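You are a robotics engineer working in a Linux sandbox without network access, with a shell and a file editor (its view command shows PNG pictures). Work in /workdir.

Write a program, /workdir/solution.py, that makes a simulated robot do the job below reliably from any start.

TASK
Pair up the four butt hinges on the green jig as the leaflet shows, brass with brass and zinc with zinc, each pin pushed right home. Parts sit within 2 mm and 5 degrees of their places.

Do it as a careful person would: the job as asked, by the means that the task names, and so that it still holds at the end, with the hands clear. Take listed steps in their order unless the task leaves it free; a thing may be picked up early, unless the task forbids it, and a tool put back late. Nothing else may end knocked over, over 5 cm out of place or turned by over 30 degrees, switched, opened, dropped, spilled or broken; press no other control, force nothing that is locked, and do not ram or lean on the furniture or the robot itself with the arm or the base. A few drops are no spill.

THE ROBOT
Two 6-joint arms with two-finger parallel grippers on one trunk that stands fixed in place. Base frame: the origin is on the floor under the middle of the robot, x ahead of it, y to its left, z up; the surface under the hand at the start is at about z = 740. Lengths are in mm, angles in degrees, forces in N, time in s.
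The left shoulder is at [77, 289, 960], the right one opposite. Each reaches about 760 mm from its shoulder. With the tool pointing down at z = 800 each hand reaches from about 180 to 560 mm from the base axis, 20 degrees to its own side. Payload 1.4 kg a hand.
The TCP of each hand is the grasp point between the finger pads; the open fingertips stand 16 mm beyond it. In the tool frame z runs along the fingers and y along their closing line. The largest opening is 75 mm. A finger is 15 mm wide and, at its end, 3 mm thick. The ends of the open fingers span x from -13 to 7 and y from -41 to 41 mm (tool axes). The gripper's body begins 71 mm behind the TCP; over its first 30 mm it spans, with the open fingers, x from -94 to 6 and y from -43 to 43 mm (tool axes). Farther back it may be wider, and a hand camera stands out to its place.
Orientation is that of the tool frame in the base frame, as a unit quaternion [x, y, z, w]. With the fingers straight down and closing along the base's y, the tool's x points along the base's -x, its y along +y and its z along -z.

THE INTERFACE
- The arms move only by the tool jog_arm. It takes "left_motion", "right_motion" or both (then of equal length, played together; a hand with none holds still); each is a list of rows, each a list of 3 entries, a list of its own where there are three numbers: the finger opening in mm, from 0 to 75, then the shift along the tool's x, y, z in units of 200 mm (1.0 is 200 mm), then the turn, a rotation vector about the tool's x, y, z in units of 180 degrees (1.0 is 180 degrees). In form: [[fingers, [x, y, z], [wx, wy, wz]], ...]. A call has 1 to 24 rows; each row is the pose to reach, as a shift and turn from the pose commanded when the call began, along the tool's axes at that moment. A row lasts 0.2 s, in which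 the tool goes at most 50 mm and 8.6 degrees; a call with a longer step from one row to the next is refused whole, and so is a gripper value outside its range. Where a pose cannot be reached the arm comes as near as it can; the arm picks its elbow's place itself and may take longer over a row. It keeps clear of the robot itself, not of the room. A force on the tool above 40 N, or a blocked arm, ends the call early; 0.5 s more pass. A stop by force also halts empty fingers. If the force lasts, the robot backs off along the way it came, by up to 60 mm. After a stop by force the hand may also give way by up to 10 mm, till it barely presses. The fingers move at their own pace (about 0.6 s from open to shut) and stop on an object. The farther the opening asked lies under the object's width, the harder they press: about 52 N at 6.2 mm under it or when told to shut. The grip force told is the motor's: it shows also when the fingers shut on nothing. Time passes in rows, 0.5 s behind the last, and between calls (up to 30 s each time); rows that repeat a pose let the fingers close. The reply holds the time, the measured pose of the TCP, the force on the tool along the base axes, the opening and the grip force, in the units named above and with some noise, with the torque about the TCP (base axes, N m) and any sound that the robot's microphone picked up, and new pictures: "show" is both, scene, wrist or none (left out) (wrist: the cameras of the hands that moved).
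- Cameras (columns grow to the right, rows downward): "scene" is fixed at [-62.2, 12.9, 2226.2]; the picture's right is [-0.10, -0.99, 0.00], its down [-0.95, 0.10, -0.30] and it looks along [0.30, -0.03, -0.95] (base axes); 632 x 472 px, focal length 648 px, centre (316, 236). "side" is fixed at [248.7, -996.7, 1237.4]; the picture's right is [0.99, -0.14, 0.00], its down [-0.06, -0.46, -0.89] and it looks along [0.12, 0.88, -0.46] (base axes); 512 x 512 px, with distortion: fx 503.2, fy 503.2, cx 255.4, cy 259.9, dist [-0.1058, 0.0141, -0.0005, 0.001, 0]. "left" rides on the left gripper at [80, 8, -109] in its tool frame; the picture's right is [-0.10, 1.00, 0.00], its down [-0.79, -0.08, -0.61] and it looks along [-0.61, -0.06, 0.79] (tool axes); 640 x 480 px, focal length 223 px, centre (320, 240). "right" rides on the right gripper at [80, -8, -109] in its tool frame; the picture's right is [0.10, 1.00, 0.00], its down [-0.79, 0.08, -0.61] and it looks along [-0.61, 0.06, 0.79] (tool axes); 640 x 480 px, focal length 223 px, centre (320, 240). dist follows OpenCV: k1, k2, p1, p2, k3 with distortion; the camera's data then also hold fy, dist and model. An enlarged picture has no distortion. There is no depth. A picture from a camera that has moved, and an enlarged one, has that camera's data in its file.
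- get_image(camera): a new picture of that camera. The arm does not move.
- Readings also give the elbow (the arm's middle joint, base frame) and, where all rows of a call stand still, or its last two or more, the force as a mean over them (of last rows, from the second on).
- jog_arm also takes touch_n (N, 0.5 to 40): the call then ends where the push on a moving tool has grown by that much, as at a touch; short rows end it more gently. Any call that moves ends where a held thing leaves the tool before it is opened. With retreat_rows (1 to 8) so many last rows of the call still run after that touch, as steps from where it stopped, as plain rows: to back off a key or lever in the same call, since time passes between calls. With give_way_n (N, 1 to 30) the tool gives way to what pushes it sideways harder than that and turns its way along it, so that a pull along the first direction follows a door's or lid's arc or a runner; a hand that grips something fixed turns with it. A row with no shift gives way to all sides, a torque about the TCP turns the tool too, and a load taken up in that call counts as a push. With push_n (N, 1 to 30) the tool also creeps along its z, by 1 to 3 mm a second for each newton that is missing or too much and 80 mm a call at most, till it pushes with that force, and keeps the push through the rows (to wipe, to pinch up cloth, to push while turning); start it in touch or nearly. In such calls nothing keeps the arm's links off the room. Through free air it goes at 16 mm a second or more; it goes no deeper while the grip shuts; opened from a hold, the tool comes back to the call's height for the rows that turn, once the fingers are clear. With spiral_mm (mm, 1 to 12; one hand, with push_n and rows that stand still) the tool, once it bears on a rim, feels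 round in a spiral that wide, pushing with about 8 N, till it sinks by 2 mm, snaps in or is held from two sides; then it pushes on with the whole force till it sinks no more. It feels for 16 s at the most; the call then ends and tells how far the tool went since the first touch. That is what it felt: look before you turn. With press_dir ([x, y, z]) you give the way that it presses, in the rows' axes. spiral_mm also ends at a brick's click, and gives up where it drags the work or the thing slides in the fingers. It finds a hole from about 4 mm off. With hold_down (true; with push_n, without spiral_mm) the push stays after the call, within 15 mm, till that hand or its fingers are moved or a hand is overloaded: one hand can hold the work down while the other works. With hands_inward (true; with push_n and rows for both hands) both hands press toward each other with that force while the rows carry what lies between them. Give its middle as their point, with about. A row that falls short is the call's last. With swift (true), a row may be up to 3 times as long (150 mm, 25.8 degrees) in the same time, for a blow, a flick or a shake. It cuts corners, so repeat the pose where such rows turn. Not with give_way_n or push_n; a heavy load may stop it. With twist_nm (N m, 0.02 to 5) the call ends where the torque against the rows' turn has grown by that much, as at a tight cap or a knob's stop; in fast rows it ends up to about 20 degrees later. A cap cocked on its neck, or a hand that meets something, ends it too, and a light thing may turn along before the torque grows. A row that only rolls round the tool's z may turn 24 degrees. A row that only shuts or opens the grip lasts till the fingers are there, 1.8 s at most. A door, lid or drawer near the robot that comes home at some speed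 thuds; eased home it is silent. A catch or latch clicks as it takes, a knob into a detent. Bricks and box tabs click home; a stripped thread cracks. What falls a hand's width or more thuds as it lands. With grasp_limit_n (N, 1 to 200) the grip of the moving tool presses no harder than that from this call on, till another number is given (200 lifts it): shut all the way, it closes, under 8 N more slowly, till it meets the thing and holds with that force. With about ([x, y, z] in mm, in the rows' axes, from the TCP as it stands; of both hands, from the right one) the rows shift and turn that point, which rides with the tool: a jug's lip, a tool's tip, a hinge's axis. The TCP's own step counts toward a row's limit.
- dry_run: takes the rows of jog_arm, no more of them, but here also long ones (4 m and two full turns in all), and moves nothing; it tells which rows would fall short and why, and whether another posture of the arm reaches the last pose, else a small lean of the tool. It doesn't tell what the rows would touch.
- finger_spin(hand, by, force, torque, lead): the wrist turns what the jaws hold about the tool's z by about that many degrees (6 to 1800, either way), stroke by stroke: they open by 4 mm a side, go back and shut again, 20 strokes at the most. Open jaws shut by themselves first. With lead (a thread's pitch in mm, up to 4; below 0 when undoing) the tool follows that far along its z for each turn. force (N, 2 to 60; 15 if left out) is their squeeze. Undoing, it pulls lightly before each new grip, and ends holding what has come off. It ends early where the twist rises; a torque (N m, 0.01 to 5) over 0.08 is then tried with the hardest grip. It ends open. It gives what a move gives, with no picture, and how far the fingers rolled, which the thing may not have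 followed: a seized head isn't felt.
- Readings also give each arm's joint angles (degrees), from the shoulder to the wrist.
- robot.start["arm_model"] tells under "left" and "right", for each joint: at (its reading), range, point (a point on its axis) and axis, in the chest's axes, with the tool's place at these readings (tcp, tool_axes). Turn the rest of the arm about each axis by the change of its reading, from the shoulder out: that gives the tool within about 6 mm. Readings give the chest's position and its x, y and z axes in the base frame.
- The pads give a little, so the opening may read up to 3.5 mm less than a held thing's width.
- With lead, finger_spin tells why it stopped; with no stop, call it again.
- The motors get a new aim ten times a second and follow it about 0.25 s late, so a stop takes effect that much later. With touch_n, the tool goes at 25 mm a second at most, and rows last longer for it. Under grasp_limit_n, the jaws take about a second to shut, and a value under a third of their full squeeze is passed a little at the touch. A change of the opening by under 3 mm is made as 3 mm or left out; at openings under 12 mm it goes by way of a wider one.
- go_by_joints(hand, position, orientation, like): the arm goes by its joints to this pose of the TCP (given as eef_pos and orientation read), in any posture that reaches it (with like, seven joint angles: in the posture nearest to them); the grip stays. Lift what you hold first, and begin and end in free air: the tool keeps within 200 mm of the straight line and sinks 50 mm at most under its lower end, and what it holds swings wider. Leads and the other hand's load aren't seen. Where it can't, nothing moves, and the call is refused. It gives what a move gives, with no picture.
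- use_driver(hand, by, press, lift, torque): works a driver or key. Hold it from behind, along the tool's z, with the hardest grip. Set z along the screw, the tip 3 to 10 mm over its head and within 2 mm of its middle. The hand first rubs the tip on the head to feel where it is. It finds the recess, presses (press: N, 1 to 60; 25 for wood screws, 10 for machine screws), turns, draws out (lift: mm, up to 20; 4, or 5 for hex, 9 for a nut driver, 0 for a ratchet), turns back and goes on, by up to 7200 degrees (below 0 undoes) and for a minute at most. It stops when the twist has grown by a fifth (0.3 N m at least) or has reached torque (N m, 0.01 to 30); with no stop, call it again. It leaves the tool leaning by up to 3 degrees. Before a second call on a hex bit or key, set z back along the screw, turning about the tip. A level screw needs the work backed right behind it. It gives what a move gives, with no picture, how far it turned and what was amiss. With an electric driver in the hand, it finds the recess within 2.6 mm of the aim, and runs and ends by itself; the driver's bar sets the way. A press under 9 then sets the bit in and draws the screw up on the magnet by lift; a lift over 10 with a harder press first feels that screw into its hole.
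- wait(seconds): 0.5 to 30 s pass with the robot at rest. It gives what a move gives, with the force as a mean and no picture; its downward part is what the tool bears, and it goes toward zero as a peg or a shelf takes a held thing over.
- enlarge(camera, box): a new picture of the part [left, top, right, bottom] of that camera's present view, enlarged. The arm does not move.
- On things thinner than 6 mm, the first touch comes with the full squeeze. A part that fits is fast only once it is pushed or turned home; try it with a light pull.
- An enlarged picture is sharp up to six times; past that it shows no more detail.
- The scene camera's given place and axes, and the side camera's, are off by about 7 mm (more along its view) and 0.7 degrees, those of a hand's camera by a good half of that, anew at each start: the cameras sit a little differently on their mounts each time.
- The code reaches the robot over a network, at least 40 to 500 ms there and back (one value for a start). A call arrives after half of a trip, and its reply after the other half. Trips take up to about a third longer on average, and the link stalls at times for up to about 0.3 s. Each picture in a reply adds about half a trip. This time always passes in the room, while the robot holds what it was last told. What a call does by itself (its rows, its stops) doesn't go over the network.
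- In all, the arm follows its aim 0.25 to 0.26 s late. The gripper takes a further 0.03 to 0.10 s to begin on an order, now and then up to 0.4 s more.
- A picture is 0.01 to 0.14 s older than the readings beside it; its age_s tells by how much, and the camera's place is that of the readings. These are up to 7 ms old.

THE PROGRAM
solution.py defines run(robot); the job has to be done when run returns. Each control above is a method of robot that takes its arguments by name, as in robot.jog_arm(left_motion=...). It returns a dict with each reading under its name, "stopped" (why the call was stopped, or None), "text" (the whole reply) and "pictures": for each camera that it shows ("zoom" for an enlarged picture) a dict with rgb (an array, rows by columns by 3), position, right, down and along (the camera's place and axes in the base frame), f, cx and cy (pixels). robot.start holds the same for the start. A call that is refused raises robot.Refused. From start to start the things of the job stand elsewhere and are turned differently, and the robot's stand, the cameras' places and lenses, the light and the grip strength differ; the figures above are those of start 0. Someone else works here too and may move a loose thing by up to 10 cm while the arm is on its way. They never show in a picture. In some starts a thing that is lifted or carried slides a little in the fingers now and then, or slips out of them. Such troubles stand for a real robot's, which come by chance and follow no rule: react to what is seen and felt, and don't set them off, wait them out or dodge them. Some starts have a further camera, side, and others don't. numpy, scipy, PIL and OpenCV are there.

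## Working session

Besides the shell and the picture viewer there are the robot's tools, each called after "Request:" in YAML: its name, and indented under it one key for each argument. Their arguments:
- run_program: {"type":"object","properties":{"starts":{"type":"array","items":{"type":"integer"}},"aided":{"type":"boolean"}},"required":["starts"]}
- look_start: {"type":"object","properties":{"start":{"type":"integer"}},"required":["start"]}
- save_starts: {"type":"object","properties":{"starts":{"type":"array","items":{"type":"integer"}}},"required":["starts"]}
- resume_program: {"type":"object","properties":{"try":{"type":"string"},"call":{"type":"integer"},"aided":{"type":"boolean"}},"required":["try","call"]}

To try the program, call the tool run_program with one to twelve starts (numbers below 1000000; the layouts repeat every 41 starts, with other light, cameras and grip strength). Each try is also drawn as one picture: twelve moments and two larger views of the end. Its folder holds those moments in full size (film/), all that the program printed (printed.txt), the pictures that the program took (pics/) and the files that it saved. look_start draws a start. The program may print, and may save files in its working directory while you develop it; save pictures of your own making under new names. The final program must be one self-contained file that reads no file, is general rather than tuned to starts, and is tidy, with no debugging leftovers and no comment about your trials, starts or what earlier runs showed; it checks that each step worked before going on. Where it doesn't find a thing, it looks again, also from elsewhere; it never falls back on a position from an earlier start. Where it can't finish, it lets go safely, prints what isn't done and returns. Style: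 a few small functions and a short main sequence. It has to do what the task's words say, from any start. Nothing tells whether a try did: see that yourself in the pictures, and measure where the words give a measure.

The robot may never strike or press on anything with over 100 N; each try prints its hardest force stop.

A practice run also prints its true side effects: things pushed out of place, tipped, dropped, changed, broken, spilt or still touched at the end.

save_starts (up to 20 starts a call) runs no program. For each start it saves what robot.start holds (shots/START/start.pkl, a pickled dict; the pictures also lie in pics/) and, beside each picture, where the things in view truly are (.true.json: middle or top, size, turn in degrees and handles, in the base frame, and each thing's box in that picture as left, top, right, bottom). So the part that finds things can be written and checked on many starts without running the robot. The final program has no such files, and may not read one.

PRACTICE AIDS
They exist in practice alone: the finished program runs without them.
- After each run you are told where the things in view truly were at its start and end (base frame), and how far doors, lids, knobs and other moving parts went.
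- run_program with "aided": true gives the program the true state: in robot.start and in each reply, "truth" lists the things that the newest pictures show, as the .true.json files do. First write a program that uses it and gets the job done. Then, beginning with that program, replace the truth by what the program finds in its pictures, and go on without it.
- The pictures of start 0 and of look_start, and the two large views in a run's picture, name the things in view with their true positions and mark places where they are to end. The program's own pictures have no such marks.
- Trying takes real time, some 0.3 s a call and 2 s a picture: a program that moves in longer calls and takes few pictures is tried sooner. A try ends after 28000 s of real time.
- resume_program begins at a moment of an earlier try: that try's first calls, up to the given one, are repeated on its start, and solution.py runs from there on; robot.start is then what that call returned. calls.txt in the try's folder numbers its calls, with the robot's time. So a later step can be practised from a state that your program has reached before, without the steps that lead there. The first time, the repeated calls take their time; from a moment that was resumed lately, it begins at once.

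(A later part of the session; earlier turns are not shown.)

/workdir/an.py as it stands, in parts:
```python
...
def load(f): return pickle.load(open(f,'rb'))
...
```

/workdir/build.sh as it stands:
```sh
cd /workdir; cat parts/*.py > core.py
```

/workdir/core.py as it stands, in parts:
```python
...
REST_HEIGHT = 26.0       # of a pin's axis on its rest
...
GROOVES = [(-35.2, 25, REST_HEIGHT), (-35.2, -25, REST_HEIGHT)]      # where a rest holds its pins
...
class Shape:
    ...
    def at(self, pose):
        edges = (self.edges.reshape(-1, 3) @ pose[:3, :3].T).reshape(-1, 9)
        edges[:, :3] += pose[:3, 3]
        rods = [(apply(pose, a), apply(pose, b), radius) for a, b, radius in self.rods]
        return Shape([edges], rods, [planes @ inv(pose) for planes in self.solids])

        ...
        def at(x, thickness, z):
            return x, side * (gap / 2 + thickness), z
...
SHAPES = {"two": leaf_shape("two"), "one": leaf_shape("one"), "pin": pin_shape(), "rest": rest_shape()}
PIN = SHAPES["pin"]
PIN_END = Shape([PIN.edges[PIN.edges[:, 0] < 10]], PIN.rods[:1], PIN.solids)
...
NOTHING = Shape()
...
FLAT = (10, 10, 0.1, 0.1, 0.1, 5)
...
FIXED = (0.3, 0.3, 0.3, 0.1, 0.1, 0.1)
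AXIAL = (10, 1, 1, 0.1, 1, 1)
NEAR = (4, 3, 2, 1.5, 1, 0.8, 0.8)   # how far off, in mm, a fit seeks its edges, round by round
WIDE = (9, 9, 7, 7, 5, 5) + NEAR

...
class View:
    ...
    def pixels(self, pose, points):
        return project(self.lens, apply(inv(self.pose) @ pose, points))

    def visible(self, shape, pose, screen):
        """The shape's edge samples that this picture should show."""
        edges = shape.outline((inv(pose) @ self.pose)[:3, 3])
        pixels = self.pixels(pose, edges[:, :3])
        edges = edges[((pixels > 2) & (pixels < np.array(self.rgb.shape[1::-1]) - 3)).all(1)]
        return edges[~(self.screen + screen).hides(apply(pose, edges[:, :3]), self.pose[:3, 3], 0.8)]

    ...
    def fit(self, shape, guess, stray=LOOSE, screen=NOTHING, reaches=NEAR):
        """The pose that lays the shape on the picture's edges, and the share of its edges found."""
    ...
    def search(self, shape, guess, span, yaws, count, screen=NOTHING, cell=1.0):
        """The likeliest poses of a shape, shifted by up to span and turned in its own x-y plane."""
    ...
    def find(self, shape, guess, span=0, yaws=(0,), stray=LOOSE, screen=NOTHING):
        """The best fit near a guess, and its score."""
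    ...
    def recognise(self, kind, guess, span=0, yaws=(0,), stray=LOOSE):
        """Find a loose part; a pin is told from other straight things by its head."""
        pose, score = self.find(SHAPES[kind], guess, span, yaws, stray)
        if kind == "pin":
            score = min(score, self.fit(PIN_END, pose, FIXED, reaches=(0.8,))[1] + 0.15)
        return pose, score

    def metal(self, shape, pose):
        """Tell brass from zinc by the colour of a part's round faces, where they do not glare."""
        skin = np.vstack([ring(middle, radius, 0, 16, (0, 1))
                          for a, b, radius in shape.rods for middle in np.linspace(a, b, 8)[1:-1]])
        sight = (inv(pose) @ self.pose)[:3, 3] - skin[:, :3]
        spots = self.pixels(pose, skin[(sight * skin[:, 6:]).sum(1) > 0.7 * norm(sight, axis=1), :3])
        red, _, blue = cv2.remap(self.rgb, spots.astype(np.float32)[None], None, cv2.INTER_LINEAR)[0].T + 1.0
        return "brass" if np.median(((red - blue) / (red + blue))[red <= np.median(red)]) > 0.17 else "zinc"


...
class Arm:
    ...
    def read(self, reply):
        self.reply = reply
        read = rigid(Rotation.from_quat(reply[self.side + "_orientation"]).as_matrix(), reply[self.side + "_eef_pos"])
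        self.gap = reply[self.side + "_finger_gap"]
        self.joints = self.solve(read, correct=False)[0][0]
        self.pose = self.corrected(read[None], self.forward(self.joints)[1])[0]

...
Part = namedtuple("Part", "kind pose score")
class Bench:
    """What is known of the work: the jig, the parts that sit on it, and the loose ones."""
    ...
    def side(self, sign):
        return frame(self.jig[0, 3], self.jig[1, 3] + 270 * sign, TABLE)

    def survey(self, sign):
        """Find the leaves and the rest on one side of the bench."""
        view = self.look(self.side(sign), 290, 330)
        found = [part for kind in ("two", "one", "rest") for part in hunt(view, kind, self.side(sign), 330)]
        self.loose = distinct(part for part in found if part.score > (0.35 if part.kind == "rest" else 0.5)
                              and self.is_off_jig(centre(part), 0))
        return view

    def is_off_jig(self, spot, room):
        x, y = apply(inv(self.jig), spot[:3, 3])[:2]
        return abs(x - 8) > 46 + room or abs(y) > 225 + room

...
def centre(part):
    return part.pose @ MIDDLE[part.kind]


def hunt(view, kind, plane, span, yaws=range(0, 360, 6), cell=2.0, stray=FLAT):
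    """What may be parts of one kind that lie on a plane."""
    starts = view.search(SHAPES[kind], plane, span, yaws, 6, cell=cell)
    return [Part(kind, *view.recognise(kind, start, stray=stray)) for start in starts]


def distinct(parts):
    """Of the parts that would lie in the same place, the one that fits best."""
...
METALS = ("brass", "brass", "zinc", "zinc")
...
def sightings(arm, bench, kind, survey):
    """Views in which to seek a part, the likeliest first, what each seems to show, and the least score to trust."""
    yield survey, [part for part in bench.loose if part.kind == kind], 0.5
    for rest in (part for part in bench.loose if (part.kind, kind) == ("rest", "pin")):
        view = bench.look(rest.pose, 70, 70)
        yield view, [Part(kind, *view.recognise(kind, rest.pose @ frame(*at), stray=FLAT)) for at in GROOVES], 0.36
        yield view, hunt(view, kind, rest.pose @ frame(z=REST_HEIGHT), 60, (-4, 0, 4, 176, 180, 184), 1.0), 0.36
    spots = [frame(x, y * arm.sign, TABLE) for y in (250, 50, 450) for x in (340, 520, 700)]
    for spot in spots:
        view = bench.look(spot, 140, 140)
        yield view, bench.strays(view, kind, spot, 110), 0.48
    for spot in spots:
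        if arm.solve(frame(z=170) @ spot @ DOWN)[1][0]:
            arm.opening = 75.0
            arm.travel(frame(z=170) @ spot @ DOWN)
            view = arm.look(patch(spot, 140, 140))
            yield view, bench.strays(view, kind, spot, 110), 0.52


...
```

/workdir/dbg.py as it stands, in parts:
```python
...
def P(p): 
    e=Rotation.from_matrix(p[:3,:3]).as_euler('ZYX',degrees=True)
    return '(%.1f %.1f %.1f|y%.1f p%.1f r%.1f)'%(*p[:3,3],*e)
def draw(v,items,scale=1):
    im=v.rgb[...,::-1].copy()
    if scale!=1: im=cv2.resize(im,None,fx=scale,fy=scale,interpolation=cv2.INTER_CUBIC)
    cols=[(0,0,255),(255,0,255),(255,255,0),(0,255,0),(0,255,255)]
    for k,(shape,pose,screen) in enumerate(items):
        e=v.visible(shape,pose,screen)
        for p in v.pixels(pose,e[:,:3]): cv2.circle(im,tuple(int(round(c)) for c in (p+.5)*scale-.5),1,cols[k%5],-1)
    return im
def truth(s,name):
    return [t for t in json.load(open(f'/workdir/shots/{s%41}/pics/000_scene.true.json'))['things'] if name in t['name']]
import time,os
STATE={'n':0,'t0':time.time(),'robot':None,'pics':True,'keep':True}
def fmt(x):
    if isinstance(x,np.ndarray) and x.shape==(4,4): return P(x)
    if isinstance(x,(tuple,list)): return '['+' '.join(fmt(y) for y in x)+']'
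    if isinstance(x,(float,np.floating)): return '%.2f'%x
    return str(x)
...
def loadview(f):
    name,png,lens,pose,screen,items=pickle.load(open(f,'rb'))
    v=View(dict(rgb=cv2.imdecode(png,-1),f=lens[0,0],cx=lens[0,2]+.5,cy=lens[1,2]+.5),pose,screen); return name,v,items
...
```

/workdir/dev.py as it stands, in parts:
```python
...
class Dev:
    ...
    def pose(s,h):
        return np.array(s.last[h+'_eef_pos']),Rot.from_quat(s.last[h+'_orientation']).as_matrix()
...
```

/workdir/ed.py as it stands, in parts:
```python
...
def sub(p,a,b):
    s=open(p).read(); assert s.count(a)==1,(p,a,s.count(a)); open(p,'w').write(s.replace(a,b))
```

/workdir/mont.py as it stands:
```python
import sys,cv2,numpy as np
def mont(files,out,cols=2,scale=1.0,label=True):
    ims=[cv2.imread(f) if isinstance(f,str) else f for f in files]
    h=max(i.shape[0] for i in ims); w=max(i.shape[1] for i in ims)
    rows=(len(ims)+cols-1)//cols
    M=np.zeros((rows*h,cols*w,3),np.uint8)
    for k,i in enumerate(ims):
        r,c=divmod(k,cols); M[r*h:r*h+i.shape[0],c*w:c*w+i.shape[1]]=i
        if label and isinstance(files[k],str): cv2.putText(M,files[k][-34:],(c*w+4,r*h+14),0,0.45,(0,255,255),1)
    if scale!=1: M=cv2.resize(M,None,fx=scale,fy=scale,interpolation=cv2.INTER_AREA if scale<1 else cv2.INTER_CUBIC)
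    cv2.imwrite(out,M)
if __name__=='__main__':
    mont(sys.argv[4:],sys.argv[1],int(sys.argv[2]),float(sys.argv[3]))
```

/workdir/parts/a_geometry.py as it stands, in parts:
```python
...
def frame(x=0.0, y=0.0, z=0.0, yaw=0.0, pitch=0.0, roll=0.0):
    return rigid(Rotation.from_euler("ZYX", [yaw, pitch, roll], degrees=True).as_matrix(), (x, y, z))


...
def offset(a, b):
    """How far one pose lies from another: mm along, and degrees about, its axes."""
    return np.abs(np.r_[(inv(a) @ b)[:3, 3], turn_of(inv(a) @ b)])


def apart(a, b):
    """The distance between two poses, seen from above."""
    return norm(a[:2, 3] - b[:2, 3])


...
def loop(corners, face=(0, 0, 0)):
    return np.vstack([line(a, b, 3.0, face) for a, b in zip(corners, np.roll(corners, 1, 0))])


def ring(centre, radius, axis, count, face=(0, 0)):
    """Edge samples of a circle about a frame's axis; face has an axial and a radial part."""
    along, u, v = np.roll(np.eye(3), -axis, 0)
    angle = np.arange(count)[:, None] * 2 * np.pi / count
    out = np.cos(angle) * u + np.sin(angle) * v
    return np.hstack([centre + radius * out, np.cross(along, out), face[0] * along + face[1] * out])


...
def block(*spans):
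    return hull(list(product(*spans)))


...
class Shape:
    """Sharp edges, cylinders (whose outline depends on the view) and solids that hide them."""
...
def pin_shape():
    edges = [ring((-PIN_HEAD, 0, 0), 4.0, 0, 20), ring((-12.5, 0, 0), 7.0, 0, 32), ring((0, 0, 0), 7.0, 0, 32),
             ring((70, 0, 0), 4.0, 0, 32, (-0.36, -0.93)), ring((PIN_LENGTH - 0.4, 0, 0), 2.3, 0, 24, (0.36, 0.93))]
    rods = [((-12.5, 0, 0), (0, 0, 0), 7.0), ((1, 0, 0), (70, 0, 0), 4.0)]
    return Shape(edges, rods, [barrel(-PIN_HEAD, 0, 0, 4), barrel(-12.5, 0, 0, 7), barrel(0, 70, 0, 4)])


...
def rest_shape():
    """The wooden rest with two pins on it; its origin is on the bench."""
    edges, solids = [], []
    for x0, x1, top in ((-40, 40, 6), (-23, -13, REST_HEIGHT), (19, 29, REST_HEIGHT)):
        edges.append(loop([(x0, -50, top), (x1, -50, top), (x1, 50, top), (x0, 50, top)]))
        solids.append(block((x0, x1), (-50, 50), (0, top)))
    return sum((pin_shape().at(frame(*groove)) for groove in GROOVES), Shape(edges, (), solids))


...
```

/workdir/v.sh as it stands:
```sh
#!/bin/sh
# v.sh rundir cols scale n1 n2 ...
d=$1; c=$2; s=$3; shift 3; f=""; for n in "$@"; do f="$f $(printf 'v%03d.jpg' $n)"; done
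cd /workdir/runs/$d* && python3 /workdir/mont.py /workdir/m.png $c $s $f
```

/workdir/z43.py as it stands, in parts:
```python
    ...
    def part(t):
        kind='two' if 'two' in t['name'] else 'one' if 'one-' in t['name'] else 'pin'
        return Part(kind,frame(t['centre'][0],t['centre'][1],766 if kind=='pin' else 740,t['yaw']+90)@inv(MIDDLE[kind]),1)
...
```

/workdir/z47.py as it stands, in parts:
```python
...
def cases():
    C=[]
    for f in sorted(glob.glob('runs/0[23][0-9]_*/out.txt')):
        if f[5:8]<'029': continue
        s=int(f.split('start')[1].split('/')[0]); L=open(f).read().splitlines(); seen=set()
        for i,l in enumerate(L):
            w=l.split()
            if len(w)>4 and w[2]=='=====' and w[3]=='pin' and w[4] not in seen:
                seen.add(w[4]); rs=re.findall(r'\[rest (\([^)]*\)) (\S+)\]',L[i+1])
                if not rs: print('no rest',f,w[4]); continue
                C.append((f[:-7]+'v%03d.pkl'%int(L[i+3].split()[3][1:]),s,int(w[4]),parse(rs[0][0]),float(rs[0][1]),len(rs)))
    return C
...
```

View /workdir/m.png

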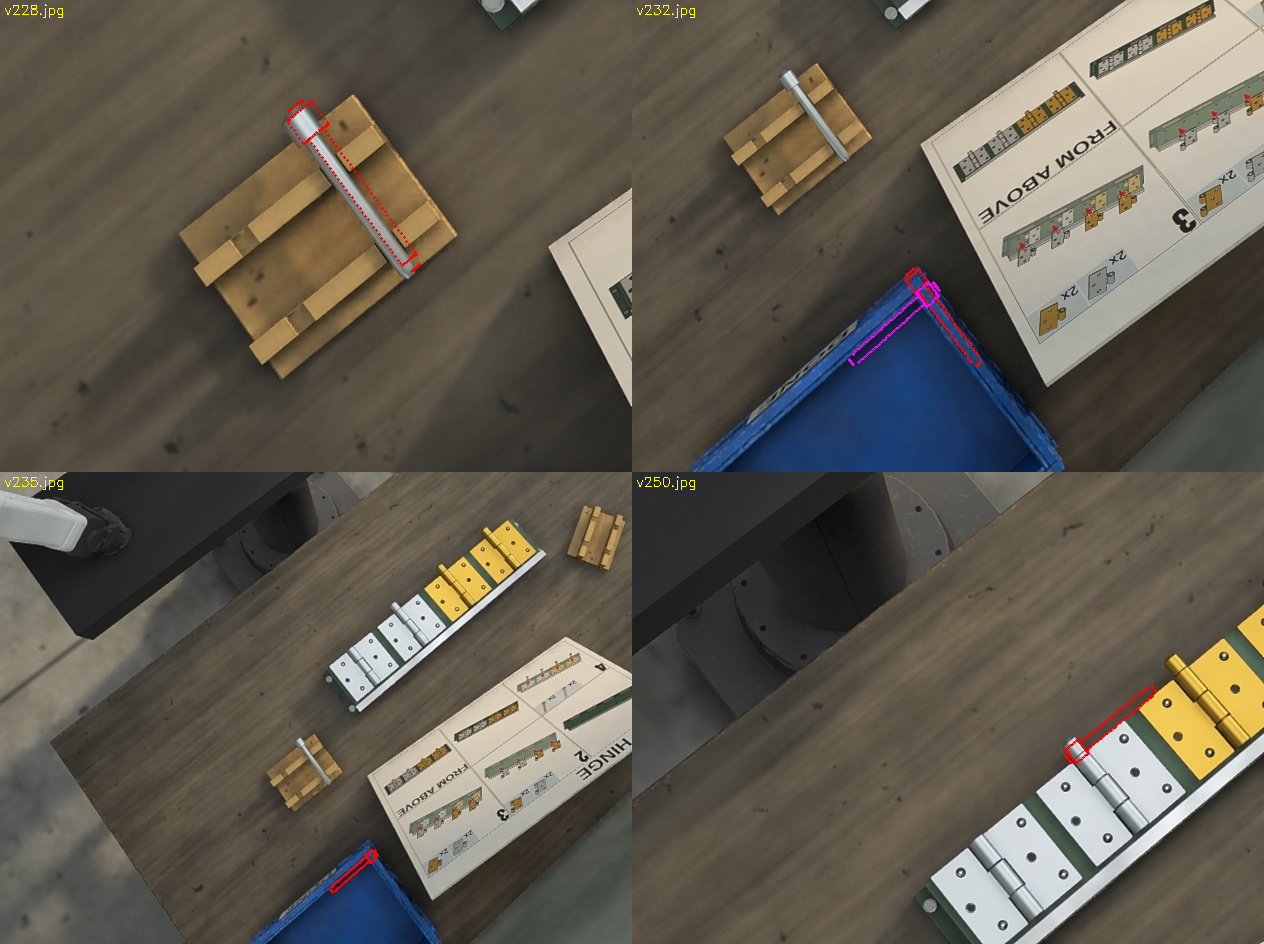

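```bash
cd /workdir; python3 - <<'E'
import json
for s in (4,1):
    for t in json.load(open(f'shots/{s}/pics/000_scene.true.json'))['things']:
        if 'leaf ' not in t['name']: print(s,{k:v for k,v in t.items() if k in('name','centre','top','yaw','size')})
E
nproc; sh v.sh 036_start2054 2 1.0 157 173 158 159; grep -n "=====  pin 0" -A4 runs/036_start2054/out.txt | cut -c1-200
```

```text
4 {'name': 'brass two-knuckle leaf', 'centre': [395.0, 223.0, 747.0], 'size': [53.0, 76.0, 14.0], 'yaw': -92.0}
4 {'name': 'brass one-knuckle leaf', 'centre': [352.0, 16.0, 747.0], 'size': [53.0, 76.0, 14.0], 'yaw': -95.0}
4 {'name': 'brass hinge pin', 'centre': [603.0, 294.0, 766.0], 'size': [14.0, 14.0, 91.0], 'yaw': -100.0}
4 {'name': 'brass two-knuckle leaf', 'centre': [469.0, 319.0, 747.0], 'size': [53.0, 76.0, 14.0], 'yaw': 166.0}
4 {'name': 'brass one-knuckle leaf', 'centre': [307.0, 323.0, 747.0], 'size': [53.0, 76.0, 14.0], 'yaw': -84.0}
4 {'name': 'brass hinge pin', 'centre': [594.0, 245.0, 766.0], 'size': [14.0, 14.0, 91.0], 'yaw': -100.0}
4 {'name': 'zinc two-knuckle leaf', 'centre': [355.0, -212.0, 747.0], 'size': [53.0, 76.0, 14.0], 'yaw': -82.0}
4 {'name': 'zinc one-knuckle leaf', 'centre': [401.0, -396.0, 747.0], 'size': [53.0, 76.0, 14.0], 'yaw': -141.0}
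4 {'name': 'zinc hinge pin', 'centre': [590.0, -363.0, 766.0], 'size': [14.0, 14.0, 91.0], 'yaw': -98.0}
4 {'name': 'zinc two-knuckle leaf', 'centre': [506.0, -532.0, 747.0], 'size': [53.0, 76.0, 14.0], 'yaw': 178.0}
4 {'name': 'zinc one-knuckle leaf', 'centre': [356.0, -536.0, 747.0], 'size': [53.0, 76.0, 14.0], 'yaw': -135.0}
4 {'name': 'zinc hinge pin', 'centre': [583.0, -412.0, 766.0], 'size': [14.0, 14.0, 91.0], 'yaw': -98.0}
4 {'name': 'brass pin rest', 'centre': [604.0, 268.0, 753.0], 'size': [100.0, 80.0, 26.0], 'yaw': -100.0}
4 {'name': 'zinc pin rest', 'centre': [592.0, -388.0, 753.0], 'size': [100.0, 80.0, 26.0], 'yaw': -98.0}
4 {'name': 'butt hinge leaflet', 'centre': [696.0, -45.0, 873.0], 'size': [420.0, 193.0, 265.0], 'yaw': -78.0}
1 {'name': 'brass two-knuckle leaf', 'centre': [327.0, 124.0, 747.0], 'size': [53.0, 76.0, 14.0], 'yaw': -100.0}
1 {'name': 'brass one-knuckle leaf', 'centre': [334.0, 300.0, 747.0], 'size': [53.0, 76.0, 14.0], 'yaw': 114.0}
1 {'name': 'brass hinge pin', 'centre': [557.0, 386.0, 766.0], 'size': [14.0, 14.0, 91.0], 'yaw': -63.0}
1 {'name': 'brass two-knuckle leaf', 'centre': [408.0, 469.0, 747.0], 'size': [53.0, 76.0, 14.0], 'yaw': -79.0}
1 {'name': 'brass one-knuckle leaf', 'centre': [292.0, 469.0, 747.0], 'size': [53.0, 76.0, 14.0], 'yaw': 82.0}
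1 {'name': 'brass hinge pin', 'centre': [580.0, 342.0, 766.0], 'size': [14.0, 14.0, 91.0], 'yaw': -63.0}
1 {'name': 'zinc two-knuckle leaf', 'centre': [435.0, -255.0, 747.0], 'size': [53.0, 76.0, 14.0], 'yaw': 166.0}
1 {'name': 'zinc one-knuckle leaf', 'centre': [308.0, -151.0, 747.0], 'size': [53.0, 76.0, 14.0], 'yaw': -71.0}
1 {'name': 'zinc hinge pin', 'centre': [550.0, -271.0, 766.0], 'size': [14.0, 14.0, 91.0], 'yaw': -91.0}
1 {'name': 'zinc two-knuckle leaf', 'centre': [575.0, -416.0, 747.0], 'size': [53.0, 76.0, 14.0], 'yaw': -86.0}
1 {'name': 'zinc one-knuckle leaf', 'centre': [327.0, -367.0, 747.0], 'size': [53.0, 76.0, 14.0], 'yaw': 26.0}
1 {'name': 'zinc hinge pin', 'centre': [549.0, -321.0, 766.0], 'size': [14.0, 14.0, 91.0], 'yaw': -91.0}
1 {'name': 'zinc pin rest', 'centre': [555.0, -296.0, 753.0], 'size': [100.0, 80.0, 26.0], 'yaw': -91.0}
1 {'name': 'brass pin rest', 'centre': [573.0, 367.0, 753.0], 'size': [100.0, 80.0, 26.0], 'yaw': -63.0}
2
210: 536 c253 =====  pin 0
211- 536 c254 survey #157 [rest (605.6 266.3 740.0|y-9.8 p0.0 r0.0) 0.51]
212- 536 c254 parts #158
213- 536 c255 parts #159 [(566.4 247.5 766.0|y-9.6 p-0.0 r0.0) 0.45 brass] [(574.9 296.7 766.0|y-8.5 p0.0 r0.0) 0.45 brass]
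214- 536 c255 plan  [0.00 (-12.6 0.0 11.5|y180.0 p15.0 r180.0) None]
```

View /workdir/m.png

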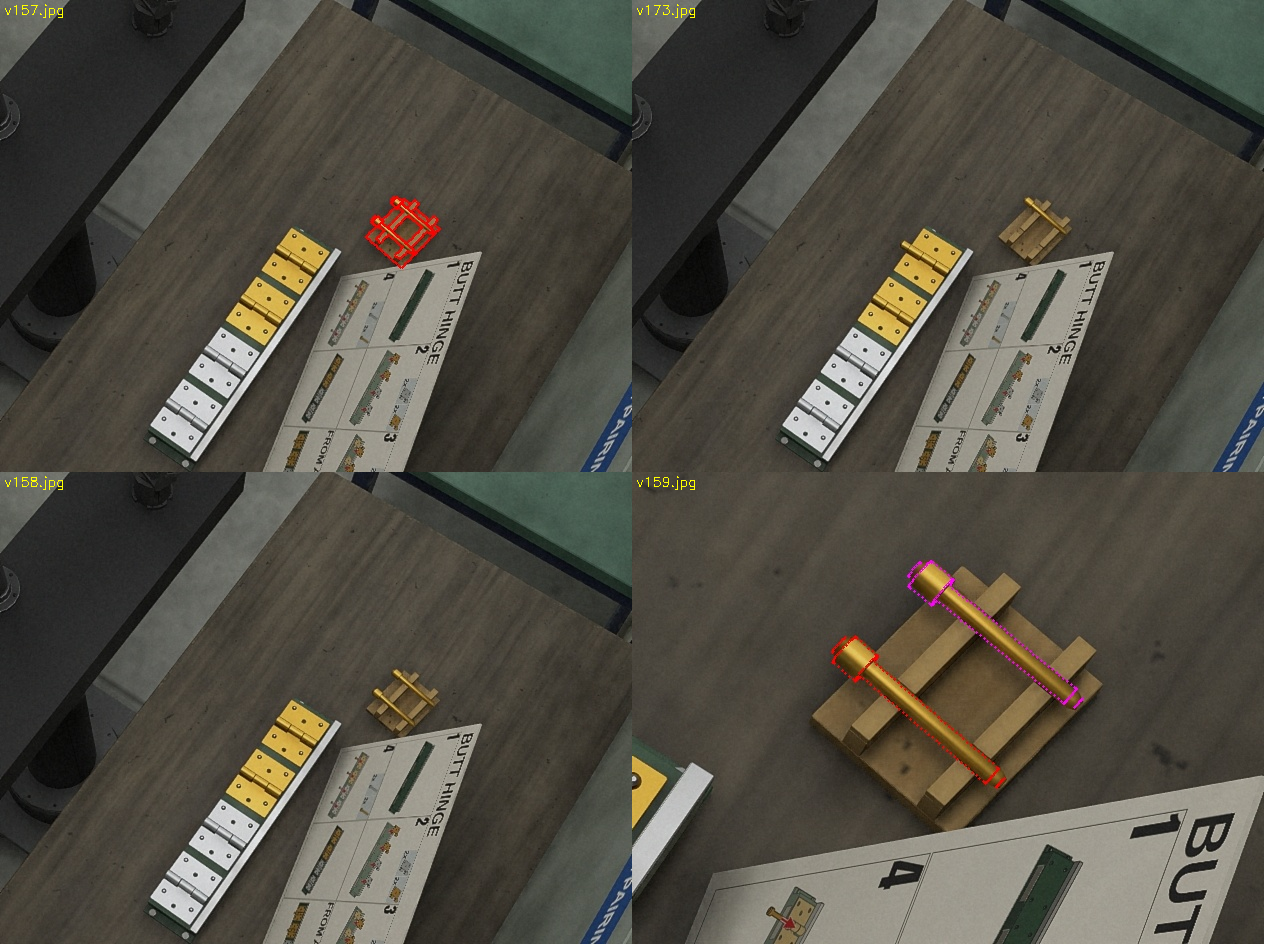

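```bash
cd /workdir; cat > z50.py <<'E'
from dbg import *
ims=[]
for f,g in (('036_start2054/v159',frame(605.6,266.3,740,-9.8)),('036_start2051/v228',frame(552.7,-295.8,740,-1.9))):
    _,v,_=loadview(f'runs/{f}.pkl'); p,s=v.fit(SHAPES['rest'],g,FLAT); print(P(p),s)
    im=draw(v,[(SHAPES['rest'],p,NOTHING)],2); c=(v.pixels(p,[(0,0,15)])[0]*2).astype(int)
    ims.append(im[c[1]-330:c[1]+330,c[0]-340:c[0]+340])
cv2.imwrite('m.png',np.hstack(ims))
E
python3 z50.py
```

```text
(605.8 267.1 740.0|y-9.9 p0.0 r0.0) 0.5888929428260202
(552.8 -295.8 740.0|y-1.9 p-0.0 r-0.0) 0.4534892881337722
```

View /workdir/m.png

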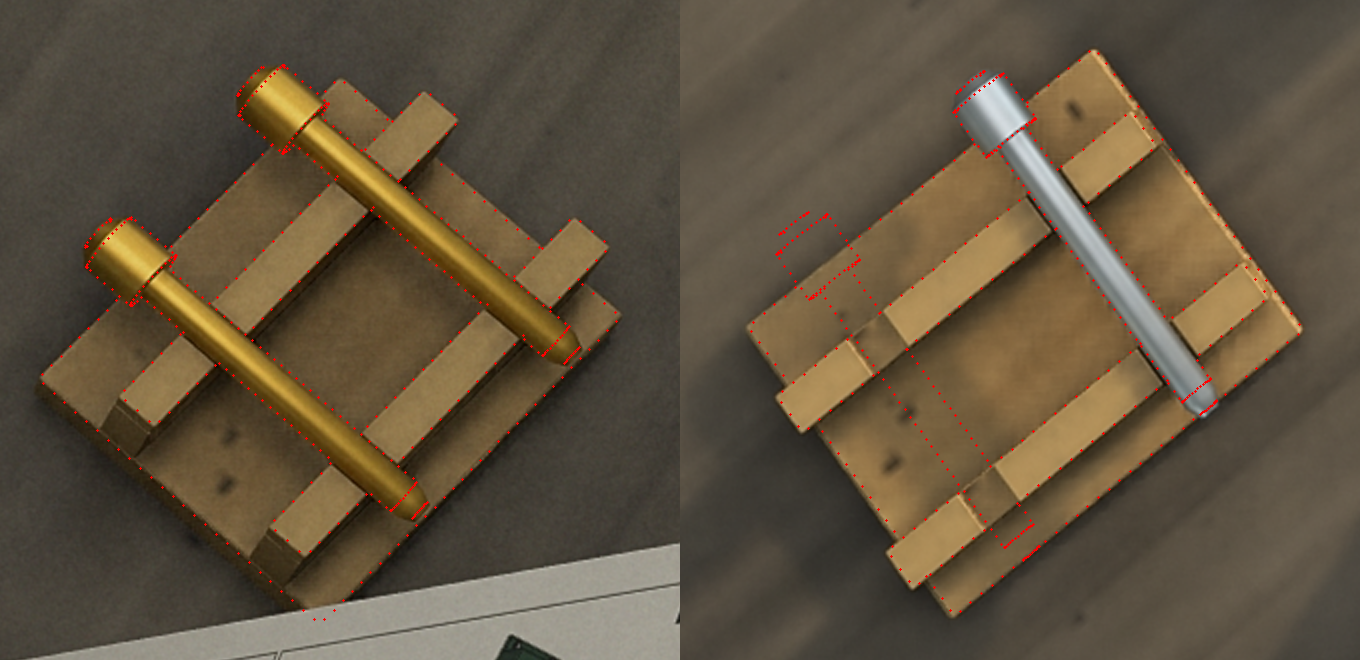

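```bash
cd /workdir; cat > z51.py <<'E'
# rest model variants in pin-stage surveys
import glob,re,os
from dbg import *
from multiprocessing import Pool
def parse(t):
    m=re.search(r'\((\S+) (\S+) (\S+)\|y(\S+) p(\S+) r([^)]+)\)',t); return frame(*map(float,m.groups()))
def cases():
    C=[]
    for f in sorted(glob.glob('runs/0[23][0-9]_*/out.txt')):
        if f[5:8] not in('029','035','036'): continue
        s=int(f.split('start')[1].split('/')[0]); L=open(f).read().splitlines(); seen=set()
        for i,l in enumerate(L):
            w=l.split()
            if len(w)>4 and w[2]=='jig': jig=parse(l)
            if len(w)>4 and w[2]=='=====' and w[3]=='pin' and w[4] not in seen:
                seen.add(w[4])
                C.append((f[:-7]+'v%03d.pkl'%int(L[i+1].split()[3][1:]),s,int(w[4]),jig))
    return C
def wood(notch=6.5):
    edges,solids=[loop([(-40,-50,6),(40,-50,6),(40,50,6),(-40,50,6)])],[block((-40,40),(-50,50),(0,6))]
    for (x0,x1),(y0,y1) in product(((-23,-13),(19,29)),((-50,-25-notch),(-25+notch,25-notch),(25+notch,50))):
        edges.append(loop([(x0,y0,26),(x1,y0,26),(x1,y1,26),(x0,y1,26)])); solids.append(block((x0,x1),(y0,y1),(0,26)))
    return Shape(edges,(),solids)
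rod=Shape((),PIN.rods,PIN.solids)
V={'now':SHAPES['rest'],'bare':wood(),'rods':sum((rod.at(frame(*g)) for g in GROOVES),wood()),
   'hid':sum((Shape(solids=PIN.solids).at(frame(*g)) for g in GROOVES),wood())}
def one(c):
    f,s,n,jig=c; _,v,_=loadview(f); t=truth(s,METALS[n]+' pin rest')[0]; T=frame(*t['centre'][:2],740,t['yaw']+90)
    out={}; side=frame(jig[0,3],jig[1,3]+270*(1 if n<2 else -1),740)
    for k,sh in V.items():
        SHAPES['rest']=sh; ps=hunt(v,'rest',side,330)
        near=sorted([p for p in ps if apart(p.pose,T)<15],key=lambda p:-p.score)
        far=[p.score for p in ps if apart(p.pose,T)>60 and all(apart(p.pose,frame(*u['centre']))>60 for u in truth(s,'pin rest'))]
        out[k]=(near[0].score if near else 0,offset(T,near[0].pose)[5] if near else 0,max(far,default=0))
    return out
if __name__=='__main__':
    C=cases(); print(len(C))
    with Pool(2) as P_: R=P_.map(one,C)
    pickle.dump((C,R),open('rest.pkl','wb'))
    for k in V:
        for par in(0,1):
            a=np.array([r[k] for r,c in zip(R,C) if c[2]%2==par])
            print(k,2-par,'pins: true',np.percentile(a[:,0],[0,2,10,50]).round(2).tolist(),'missed',(a[:,0]==0).sum(),'turned',(a[:,1]>10).sum(),'false',np.percentile(a[:,2],[50,90,100]).round(2).tolist())
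E
time python3 z51.py
```

```text
144multiprocessing.pool.RemoteTraceback: 
"""
Traceback (most recent call last):
  File "/workdir/z51.py", line 28, in one
    f,s,n,jig=c; _,v,_=loadview(f); t=truth(s,METALS[n]+' pin rest')[0]; T=frame(*t['centre'][:2],740,t['yaw']+90)
                                      ~~~~~~~~~~~~~~~~~~~~~~~~~~~~~~^^^
IndexError: list index out of range
"""

The above exception was the direct cause of the following exception:

Traceback (most recent call last):
  File "/workdir/z51.py", line 38, in <module>
    with Pool(2) as P_: R=P_.map(one,C)
                          ~~~~~~^^^^^^^
IndexError: list index out of range

real	4m42.271s
user	9m3.918s
sys	0m6.422s
```

```bash
cd /workdir; python3 - <<'E'
s=open('dbg.py').read()
old=s[s.index("def truth(s,name):"):s.index("import time,os")]
new='''def truth(s,name):
    import glob
    T={}
    for f in sorted(glob.glob(f'/workdir/shots/{s%41}/pics/*.true.json')):
        for t in json.load(open(f))['things']:
            if name in t['name'] and 'centre' in t: T[(t['name'],*t['centre'])]=t
    return list(T.values())
'''
open('dbg.py','w').write(s.replace(old,new))
from dbg import *
print([(s,len(truth(s,'pin rest')),len(truth(s,'hinge pin'))) for s in range(32) if len(truth(s,'pin rest'))!=2 or len(truth(s,'hinge pin'))!=4])
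E
```

```text
[(2, 1, 4), (12, 1, 4), (15, 1, 4), (16, 1, 4), (20, 1, 4), (21, 0, 4), (28, 0, 4), (29, 1, 4), (30, 1, 4)]
```

```bash
cd /workdir; python3 - <<'E'
s=open('z51.py').read()
s=s.replace("def one(c):","""def rest_truth(s,metal):
    ps=truth(s,metal+' hinge pin'); c=np.mean([p['centre'] for p in ps],0)
    return frame(c[0],c[1],740,ps[0]['yaw']+90)@frame(5.5)
def one(c):""")
s=s.replace("t=truth(s,METALS[n]+' pin rest')[0]; T=frame(*t['centre'][:2],740,t['yaw']+90)","T=rest_truth(s,METALS[n])")
s=s.replace("all(apart(p.pose,frame(*u['centre']))>60 for u in truth(s,'pin rest'))","apart(p.pose,rest_truth(s,METALS[3-n]))>60")
open('z51.py','w').write(s)
E
time python3 z51.py
```

```text
144
now 2 pins: true [0.46, 0.48, 0.52, 0.55] missed 0 turned 1 false [0.32, 0.35, 0.38]
now 1 pins: true [0.0, 0.0, 0.47, 0.51] missed 3 turned 0 false [0.33, 0.36, 0.39]
bare 2 pins: true [0.65, 0.68, 0.69, 0.74] missed 0 turned 0 false [0.41, 0.47, 0.55]
bare 1 pins: true [0.0, 0.7, 0.73, 0.78] missed 1 turned 0 false [0.41, 0.46, 0.51]
rods 2 pins: true [0.62, 0.64, 0.66, 0.7] missed 0 turned 0 false [0.37, 0.41, 0.46]
rods 1 pins: true [0.0, 0.0, 0.56, 0.62] missed 4 turned 2 false [0.39, 0.43, 0.47]
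hid 2 pins: true [0.7, 0.72, 0.73, 0.77] missed 0 turned 0 false [0.43, 0.48, 0.55]
hid 1 pins: true [0.0, 0.71, 0.74, 0.79] missed 1 turned 0 false [0.42, 0.47, 0.51]
real	8m35.141s
user	16m37.275s
sys	0m12.021s
```

```bash
cd /workdir; python3 - <<'E'
import pickle
C,R=pickle.load(open('rest.pkl','rb'))
for c,r in zip(C,R):
    if r['bare'][0]<0.67 or r['now'][0]==0 or r['bare'][2]>0.5: print(c[:3],{k:[round(float(x),2) for x in v] for k,v in r.items() if k in('now','bare')})
E
```

```text
('runs/029_start60/v160.pkl', 60, 0) {'now': [0.57, 0.71, 0.31], 'bare': [0.81, 0.82, 0.5]}
('runs/029_start60/v176.pkl', 60, 1) {'now': [0.51, 0.88, 0.32], 'bare': [0.82, 0.82, 0.51]}
('runs/035_start1012/v183.pkl', 1012, 1) {'now': [0.0, 0.0, 0.35], 'bare': [0.82, 0.49, 0.42]}
('runs/036_start2054/v173.pkl', 2054, 1) {'now': [0.0, 0.0, 0.39], 'bare': [0.73, 0.05, 0.43]}
('runs/036_start2054/v242.pkl', 2054, 3) {'now': [0.0, 0.0, 0.34], 'bare': [0.0, 0.0, 0.46]}
('runs/036_start2057/v147.pkl', 2057, 0) {'now': [0.56, 1.01, 0.36], 'bare': [0.74, 0.96, 0.55]}
('runs/036_start2057/v181.pkl', 2057, 2) {'now': [0.52, 1.0, 0.34], 'bare': [0.65, 0.8, 0.45]}
```

```bash
cd /workdir; cat > z52.py <<'E'
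import glob,re,os
from dbg import *
from multiprocessing import Pool
from z51 import parse,V,rest_truth
def cases():
    C=[]
    for f in sorted(glob.glob('runs/0[23][0-9]_*/out.txt')):
        if f[5:8]<'029': continue
        s=int(f.split('start')[1].split('/')[0]); L=open(f).read().splitlines(); seen=set()
        for i,l in enumerate(L):
            w=l.split()
            if len(w)>4 and w[2]=='=====' and w[3]=='pin' and w[4] not in seen:
                seen.add(w[4]); rs=re.findall(r'\[rest (\([^)]*\)) (\S+)\]',L[i+1])
                if rs and apart(parse(rs[0][0]),rest_truth(s,METALS[int(w[4])]))<15:
                    C.append((f[:-7]+'v%03d.pkl'%int(L[i+3].split()[3][1:]),s,int(w[4]),parse(rs[0][0])))
    return C
def tint(v,shape,pose):
    skin = np.vstack([ring(middle, radius, 0, 16, (0, 1)) for a, b, radius in shape.rods for middle in np.linspace(a, b, 8)[1:-1]])
    sight = (inv(pose) @ v.pose)[:3, 3] - skin[:, :3]
    spots = v.pixels(pose, skin[(sight * skin[:, 6:]).sum(1) > 0.7 * norm(sight, axis=1), :3])
    red, _, blue = cv2.remap(v.rgb, spots.astype(np.float32)[None], None, cv2.INTER_LINEAR)[0].T + 1.0
    return np.median(((red - blue) / (red + blue))[red <= np.median(red)])
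def one(c):
    f,s,n,rest=c; _,v,_=loadview(f)
    rest,sc=v.find(V['hid'],rest,stray=FLAT); out=[]
    for g in GROOVES:
        seed=rest@frame(*g)
        a,sa=v.fit(PIN,seed,(3,.3,.1,.1,.1,.3),reaches=(2,1,.8))
        b,sb=v.recognise('pin',seed,stray=FLAT)
        c_,sc_=v.fit(PIN,seed,FIXED,reaches=(1,))
        out.append((sa,tint(v,PIN,a),*(inv(seed)@a)[:2,3],sb,tint(v,PIN,b),sc_,tint(v,PIN,seed),v.fit(PIN_END,a,FIXED,reaches=(.8,))[1]))
    return sc,np.array(out)
if __name__=='__main__':
    C=cases()
    with Pool(2) as P_: R=P_.map(one,C)
    pickle.dump((C,R),open('groove.pkl','wb'))
    pc=lambda a:np.percentile(a,[0,2,10,50,90,98,100]).round(2).tolist()
    print(len(C),'rest',pc([r[0] for r in R]))
    names='tight tint dx dy recog tint fixed tint head'.split()
    for m in ('brass','zinc'):
        pres=[];absent=[]
        for c,(sc,o) in zip(C,R):
            if METALS[c[2]]!=m: continue
            o=o[np.argsort(-o[:,0]-o[:,8])]; pres.append(o[0]); (absent if c[2]%2 else pres).append(o[1])
        for nm,a in(('present',pres),('absent',absent)):
            print(m,nm,len(a))
            for k,n_ in enumerate(names): print('   ',n_,pc(np.array(a)[:,k]))
E
time python3 z52.py
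```

```text
229 rest [0.55, 0.58, 0.65, 0.73, 0.81, 0.85, 0.88]
brass present 173
    tight [0.33, 0.41, 0.46, 0.57, 0.66, 0.69, 0.72]
    tint [0.45, 0.48, 0.52, 0.57, 0.63, 0.66, 0.7]
    dx [-1.22, -0.76, -0.57, -0.31, -0.06, 0.13, 0.29]
    dy [-0.94, -0.82, -0.62, -0.29, 0.06, 0.7, 0.76]
    recog [0.42, 0.45, 0.49, 0.59, 0.67, 0.7, 0.72]
    tint [0.31, 0.46, 0.52, 0.57, 0.64, 0.66, 0.68]
    fixed [0.2, 0.24, 0.34, 0.5, 0.61, 0.68, 0.7]
    tint [0.45, 0.47, 0.52, 0.57, 0.61, 0.64, 0.65]
    head [0.35, 0.4, 0.46, 0.55, 0.66, 0.69, 0.74]
brass absent 57
    tight [0.11, 0.11, 0.14, 0.18, 0.24, 0.25, 0.26]
    tint [0.0, 0.04, 0.07, 0.26, 0.32, 0.35, 0.38]
    dx [-1.41, -0.95, -0.79, 0.05, 0.97, 1.08, 1.15]
    dy [-0.39, -0.38, -0.28, -0.03, 0.22, 0.33, 0.34]
    recog [0.17, 0.18, 0.2, 0.25, 0.3, 0.32, 0.33]
    tint [0.0, 0.03, 0.06, 0.26, 0.31, 0.34, 0.37]
    fixed [0.05, 0.06, 0.09, 0.16, 0.2, 0.22, 0.23]
    tint [0.0, 0.03, 0.07, 0.26, 0.32, 0.33, 0.38]
    head [0.0, 0.03, 0.08, 0.18, 0.26, 0.27, 0.32]
zinc present 171
    tight [0.34, 0.37, 0.46, 0.61, 0.72, 0.75, 0.76]
    tint [-0.12, -0.09, -0.07, -0.02, 0.03, 0.05, 0.09]
    dx [-0.98, -0.71, -0.59, -0.34, -0.09, 0.05, 0.33]
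    dy [-1.06, -0.62, -0.27, 0.04, 0.39, 0.71, 1.14]
    recog [0.37, 0.43, 0.49, 0.61, 0.73, 0.75, 0.76]
    tint [-0.12, -0.1, -0.07, -0.02, 0.03, 0.09, 0.25]
    fixed [0.21, 0.27, 0.37, 0.56, 0.7, 0.73, 0.74]
    tint [-0.12, -0.1, -0.07, -0.02, 0.02, 0.05, 0.09]
    head [0.31, 0.37, 0.47, 0.59, 0.68, 0.71, 0.74]
zinc absent 57
    tight [0.12, 0.14, 0.15, 0.19, 0.22, 0.26, 0.35]
    tint [0.01, 0.02, 0.08, 0.27, 0.35, 0.38, 0.4]
    dx [-1.47, -1.34, -0.87, -0.01, 0.88, 1.14, 1.16]
    dy [-0.33, -0.31, -0.24, -0.11, 0.17, 0.26, 0.34]
    recog [0.16, 0.18, 0.2, 0.25, 0.3, 0.36, 0.39]
    tint [0.01, 0.05, 0.08, 0.28, 0.35, 0.38, 0.41]
    fixed [0.08, 0.08, 0.1, 0.16, 0.21, 0.22, 0.34]
    tint [0.01, 0.01, 0.08, 0.28, 0.35, 0.39, 0.41]
    head [0.0, 0.0, 0.05, 0.2, 0.27, 0.33, 0.42]
real	0m26.613s
user	0m51.283s
sys	0m0.681s
```

```bash
cd /workdir; cat ed.py; python3 - <<'E'
from ed import *
sub(G,'''    """The wooden rest with two pins on it; its origin is on the bench."""
    edges, solids = [], []
    for x0, x1, top in ((-40, 40, 6), (-23, -13, REST_HEIGHT), (19, 29, REST_HEIGHT)):
        edges.append(loop([(x0, -50, top), (x1, -50, top), (x1, 50, top), (x0, 50, top)]))
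        solids.append(block((x0, x1), (-50, 50), (0, top)))
    return sum((pin_shape().at(frame(*groove)) for groove in GROOVES), Shape(edges, (), solids))
''','''    """The wooden rest, with room for its two pins; its origin is on the bench."""
    rails = product(((-23, -13), (19, 29)), ((-50, -31.5), (-18.5, 18.5), (31.5, 50)), (REST_HEIGHT,))
    edges, solids = [], [solid for groove in GROOVES for solid in pin_shape().at(frame(*groove)).solids]
    for (x0, x1), (y0, y1), top in (((-40, 40), (-50, 50), 6), *rails):
        edges.append(loop([(x0, y0, top), (x1, y0, top), (x1, y1, top), (x0, y1, top)]))
        solids.append(block((x0, x1), (y0, y1), (0, top)))
    return Shape(edges, (), solids)
''')
sub(V,'''AXIAL = (10, 1, 1, 0.1, 1, 1)
''','''AXIAL = (10, 1, 1, 0.1, 1, 1)
GROOVED = (3, 0.3, 0.1, 0.1, 0.1, 0.3)
''')
sub(V,'''"""Tell brass from zinc by the colour of a part's round faces, where they do not glare."""''',
 '''"""Tell brass, zinc and neither by the colour of a part's round faces, where they do not glare."""''')
sub(V,'''        return "brass" if np.median(((red - blue) / (red + blue))[red <= np.median(red)]) > 0.17 else "zinc"
''','''        warmth = np.median(((red - blue) / (red + blue))[red <= np.median(red)])
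        return "brass" if warmth > 0.17 else "zinc" if warmth > -0.27 else None
''')
sub(B,'''        self.loose = distinct(part for part in found if part.score > (0.35 if part.kind == "rest" else 0.5)
                              and self.is_off_jig(centre(part), 0))
''','''        self.loose = distinct(part for part in found if part.score > 0.5 and self.is_off_jig(centre(part), 0))
''')
sub(J,'''        yield view, [Part(kind, *view.recognise(kind, rest.pose @ frame(*at), stray=FLAT)) for at in GROOVES], 0.36
        yield view, hunt(view, kind, rest.pose @ frame(z=REST_HEIGHT), 60, (-4, 0, 4, 176, 180, 184), 1.0), 0.36
''','''        pose, score = view.recognise("rest", rest.pose, stray=FLAT)
        if score > 0.45:
            fits = [view.fit(PIN, pose @ frame(*groove), GROOVED, reaches=(2, 1, 0.8)) for groove in GROOVES]
            yield view, [Part(kind, *fit) for fit in fits], 0.29
            yield view, hunt(view, kind, pose @ frame(z=REST_HEIGHT), 60, (-4, 0, 4, 176, 180, 184), 1.0), 0.4
''')
E
sh build.sh; cat > z53.py <<'E'
# whole survey at the first leaf of each side: all true things kept? false ones? tints?
import glob,re,os
from dbg import *
from multiprocessing import Pool
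from z51 import parse,rest_truth
from z52 import tint
def cases():
    C=[]
    for f in sorted(glob.glob('runs/0[23][0-9]_*/out.txt')):
        if f[5:8] not in('029','030','033','035','036'): continue
        s=int(f.split('start')[1].split('/')[0]); L=open(f).read().splitlines(); seen=set()
        for i,l in enumerate(L):
            w=l.split()
            if len(w)>4 and w[2]=='jig': jig=parse(l)
            if len(w)>4 and w[2]=='=====' and w[3]=='two' and w[4] in '02' and w[4] not in seen:
                seen.add(w[4]); C.append((f[:-7]+'v%03d.pkl'%int(L[i+1].split()[3][1:]),s,int(w[4]),jig))
    return C
def one(c):
    f,s,n,jig=c; _,v,_=loadview(f); b=Bench.__new__(Bench); b.jig=jig; b.look=lambda *a:v; sign=1 if n<2 else -1
    found=[p for k in('two','one','rest') for p in hunt(v,k,b.side(sign),330)]
    b.loose=distinct(p for p in found if p.score>.5 and b.is_off_jig(centre(p),0))
    T=[(k,frame(*t['centre']),m) for m in('brass','zinc') for k in('two','one') for t in truth(s,f'{m} {k}-knuckle')]+[('rest',rest_truth(s,m),m) for m in('brass','zinc')]
    good=lambda p,t:p.kind==t[0] and apart(centre(p),t[1])<15
    lost=[(t[0],t[1][:2,3].round().tolist()) for t in T if t[2]==METALS[n] and not any(good(p,t) for p in b.loose)]
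    false=[(p.kind,p.pose[:2,3].round().tolist(),round(p.score,2)) for p in b.loose if not any(good(p,t) for t in T)]
    rival=[(t[0],p.kind,max([q.score for q in found if good(q,t)],default=0)-p.score) for t in T if t[2]==METALS[n] for p in found if p.kind!=t[0] and apart(centre(p),t[1])<60]
    tints=[(t[2],tint(v,SHAPES[p.kind],p.pose)) for p in b.loose for t in T if good(p,t) and p.kind!='rest']
    return lost,false,rival,tints
if __name__=='__main__':
    C=cases(); print(len(C))
    with Pool(2) as P_: R=P_.map(one,C)
    for c,r in zip(C,R):
        if r[0] or r[1]: print(c[0][5:-4],'lost',r[0],'false',r[1])
    for a,b_ in product(('two','one','rest'),repeat=2):
        m=sorted(x[2] for r in R for x in r[2] if x[:2]==(a,b_))
        if m: print(a,'over',b_,np.round(m[:4],2).tolist())
    for m in('brass','zinc'): print(m,np.percentile([t for r in R for k,t in r[3] if k==m],[0,2,50,98,100]).round(2).tolist())
    for f,p in(('036_start2051/v232',frame(713.6,-291.2,747,-.4)),('036_start2051/v232',frame(721.2,-297.1,746.6,-91.3)),('036_start2054/v202',frame(715.4,-391.7,747,-.5))):
        print('bin',tint(loadview(f'runs/{f}.pkl')[1],PIN,p))
E
time python3 z53.py
```

```text
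V,A,B,J,G=('parts/%s.py'%n for n in('b_vision','c_arm','d_bench','e_job','a_geometry'))
def sub(p,a,b):
    s=open(p).read(); assert s.count(a)==1,(p,a,s.count(a)); open(p,'w').write(s.replace(a,b))
108
029_start60/v005 lost [] false [('rest', [179.0, 324.0], 0.5)]
030_start126/v036 lost [] false [('rest', [772.0, -225.0], 0.6)]
033_start27/v005 lost [] false [('rest', [177.0, 261.0], 0.51)]
033_start27/v033 lost [] false [('rest', [763.0, -352.0], 0.73)]
two over one [0.09, 0.12, 0.12, 0.12]
two over rest [0.3, 0.3, 0.32, 0.33]
one over two [0.25, 0.26, 0.26, 0.27]
one over rest [0.41, 0.43, 0.44, 0.47]
rest over two [0.19, 0.22, 0.23, 0.24]
rest over one [0.25, 0.27, 0.29, 0.29]
brass [0.37, 0.42, 0.59, 0.77, 0.9]
zinc [-0.13, -0.11, -0.03, 0.04, 0.09]
bin -0.5495558672276765
bin -0.5641025641025641
bin -0.7430423179565383
real	4m8.175s
user	7m48.903s
sys	0m5.829s
```

```bash
cd /workdir; cat > z54.py <<'E'
from dbg import *
ims=[]
for f,g in (('033_start27/v033',frame(763,-352,740)),('030_start126/v036',frame(772,-225,740))):
    _,v,_=loadview(f'runs/{f}.pkl'); p=max(hunt(v,'rest',g,30),key=lambda p:p.score); print(P(p.pose),p.score,len(v.visible(SHAPES['rest'],p.pose,NOTHING)))
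    ims.append(draw(v,[(SHAPES['rest'],p.pose,NOTHING)],1))
cv2.imwrite('m.png',np.hstack(ims))
E
python3 z54.py
```

```text
(768.4 -338.7 740.0|y-87.4 p0.0 r0.0) 0.749670841800468 21
(762.0 -227.7 740.0|y179.4 p-0.0 r0.0) 0.6118056858785303 67
```

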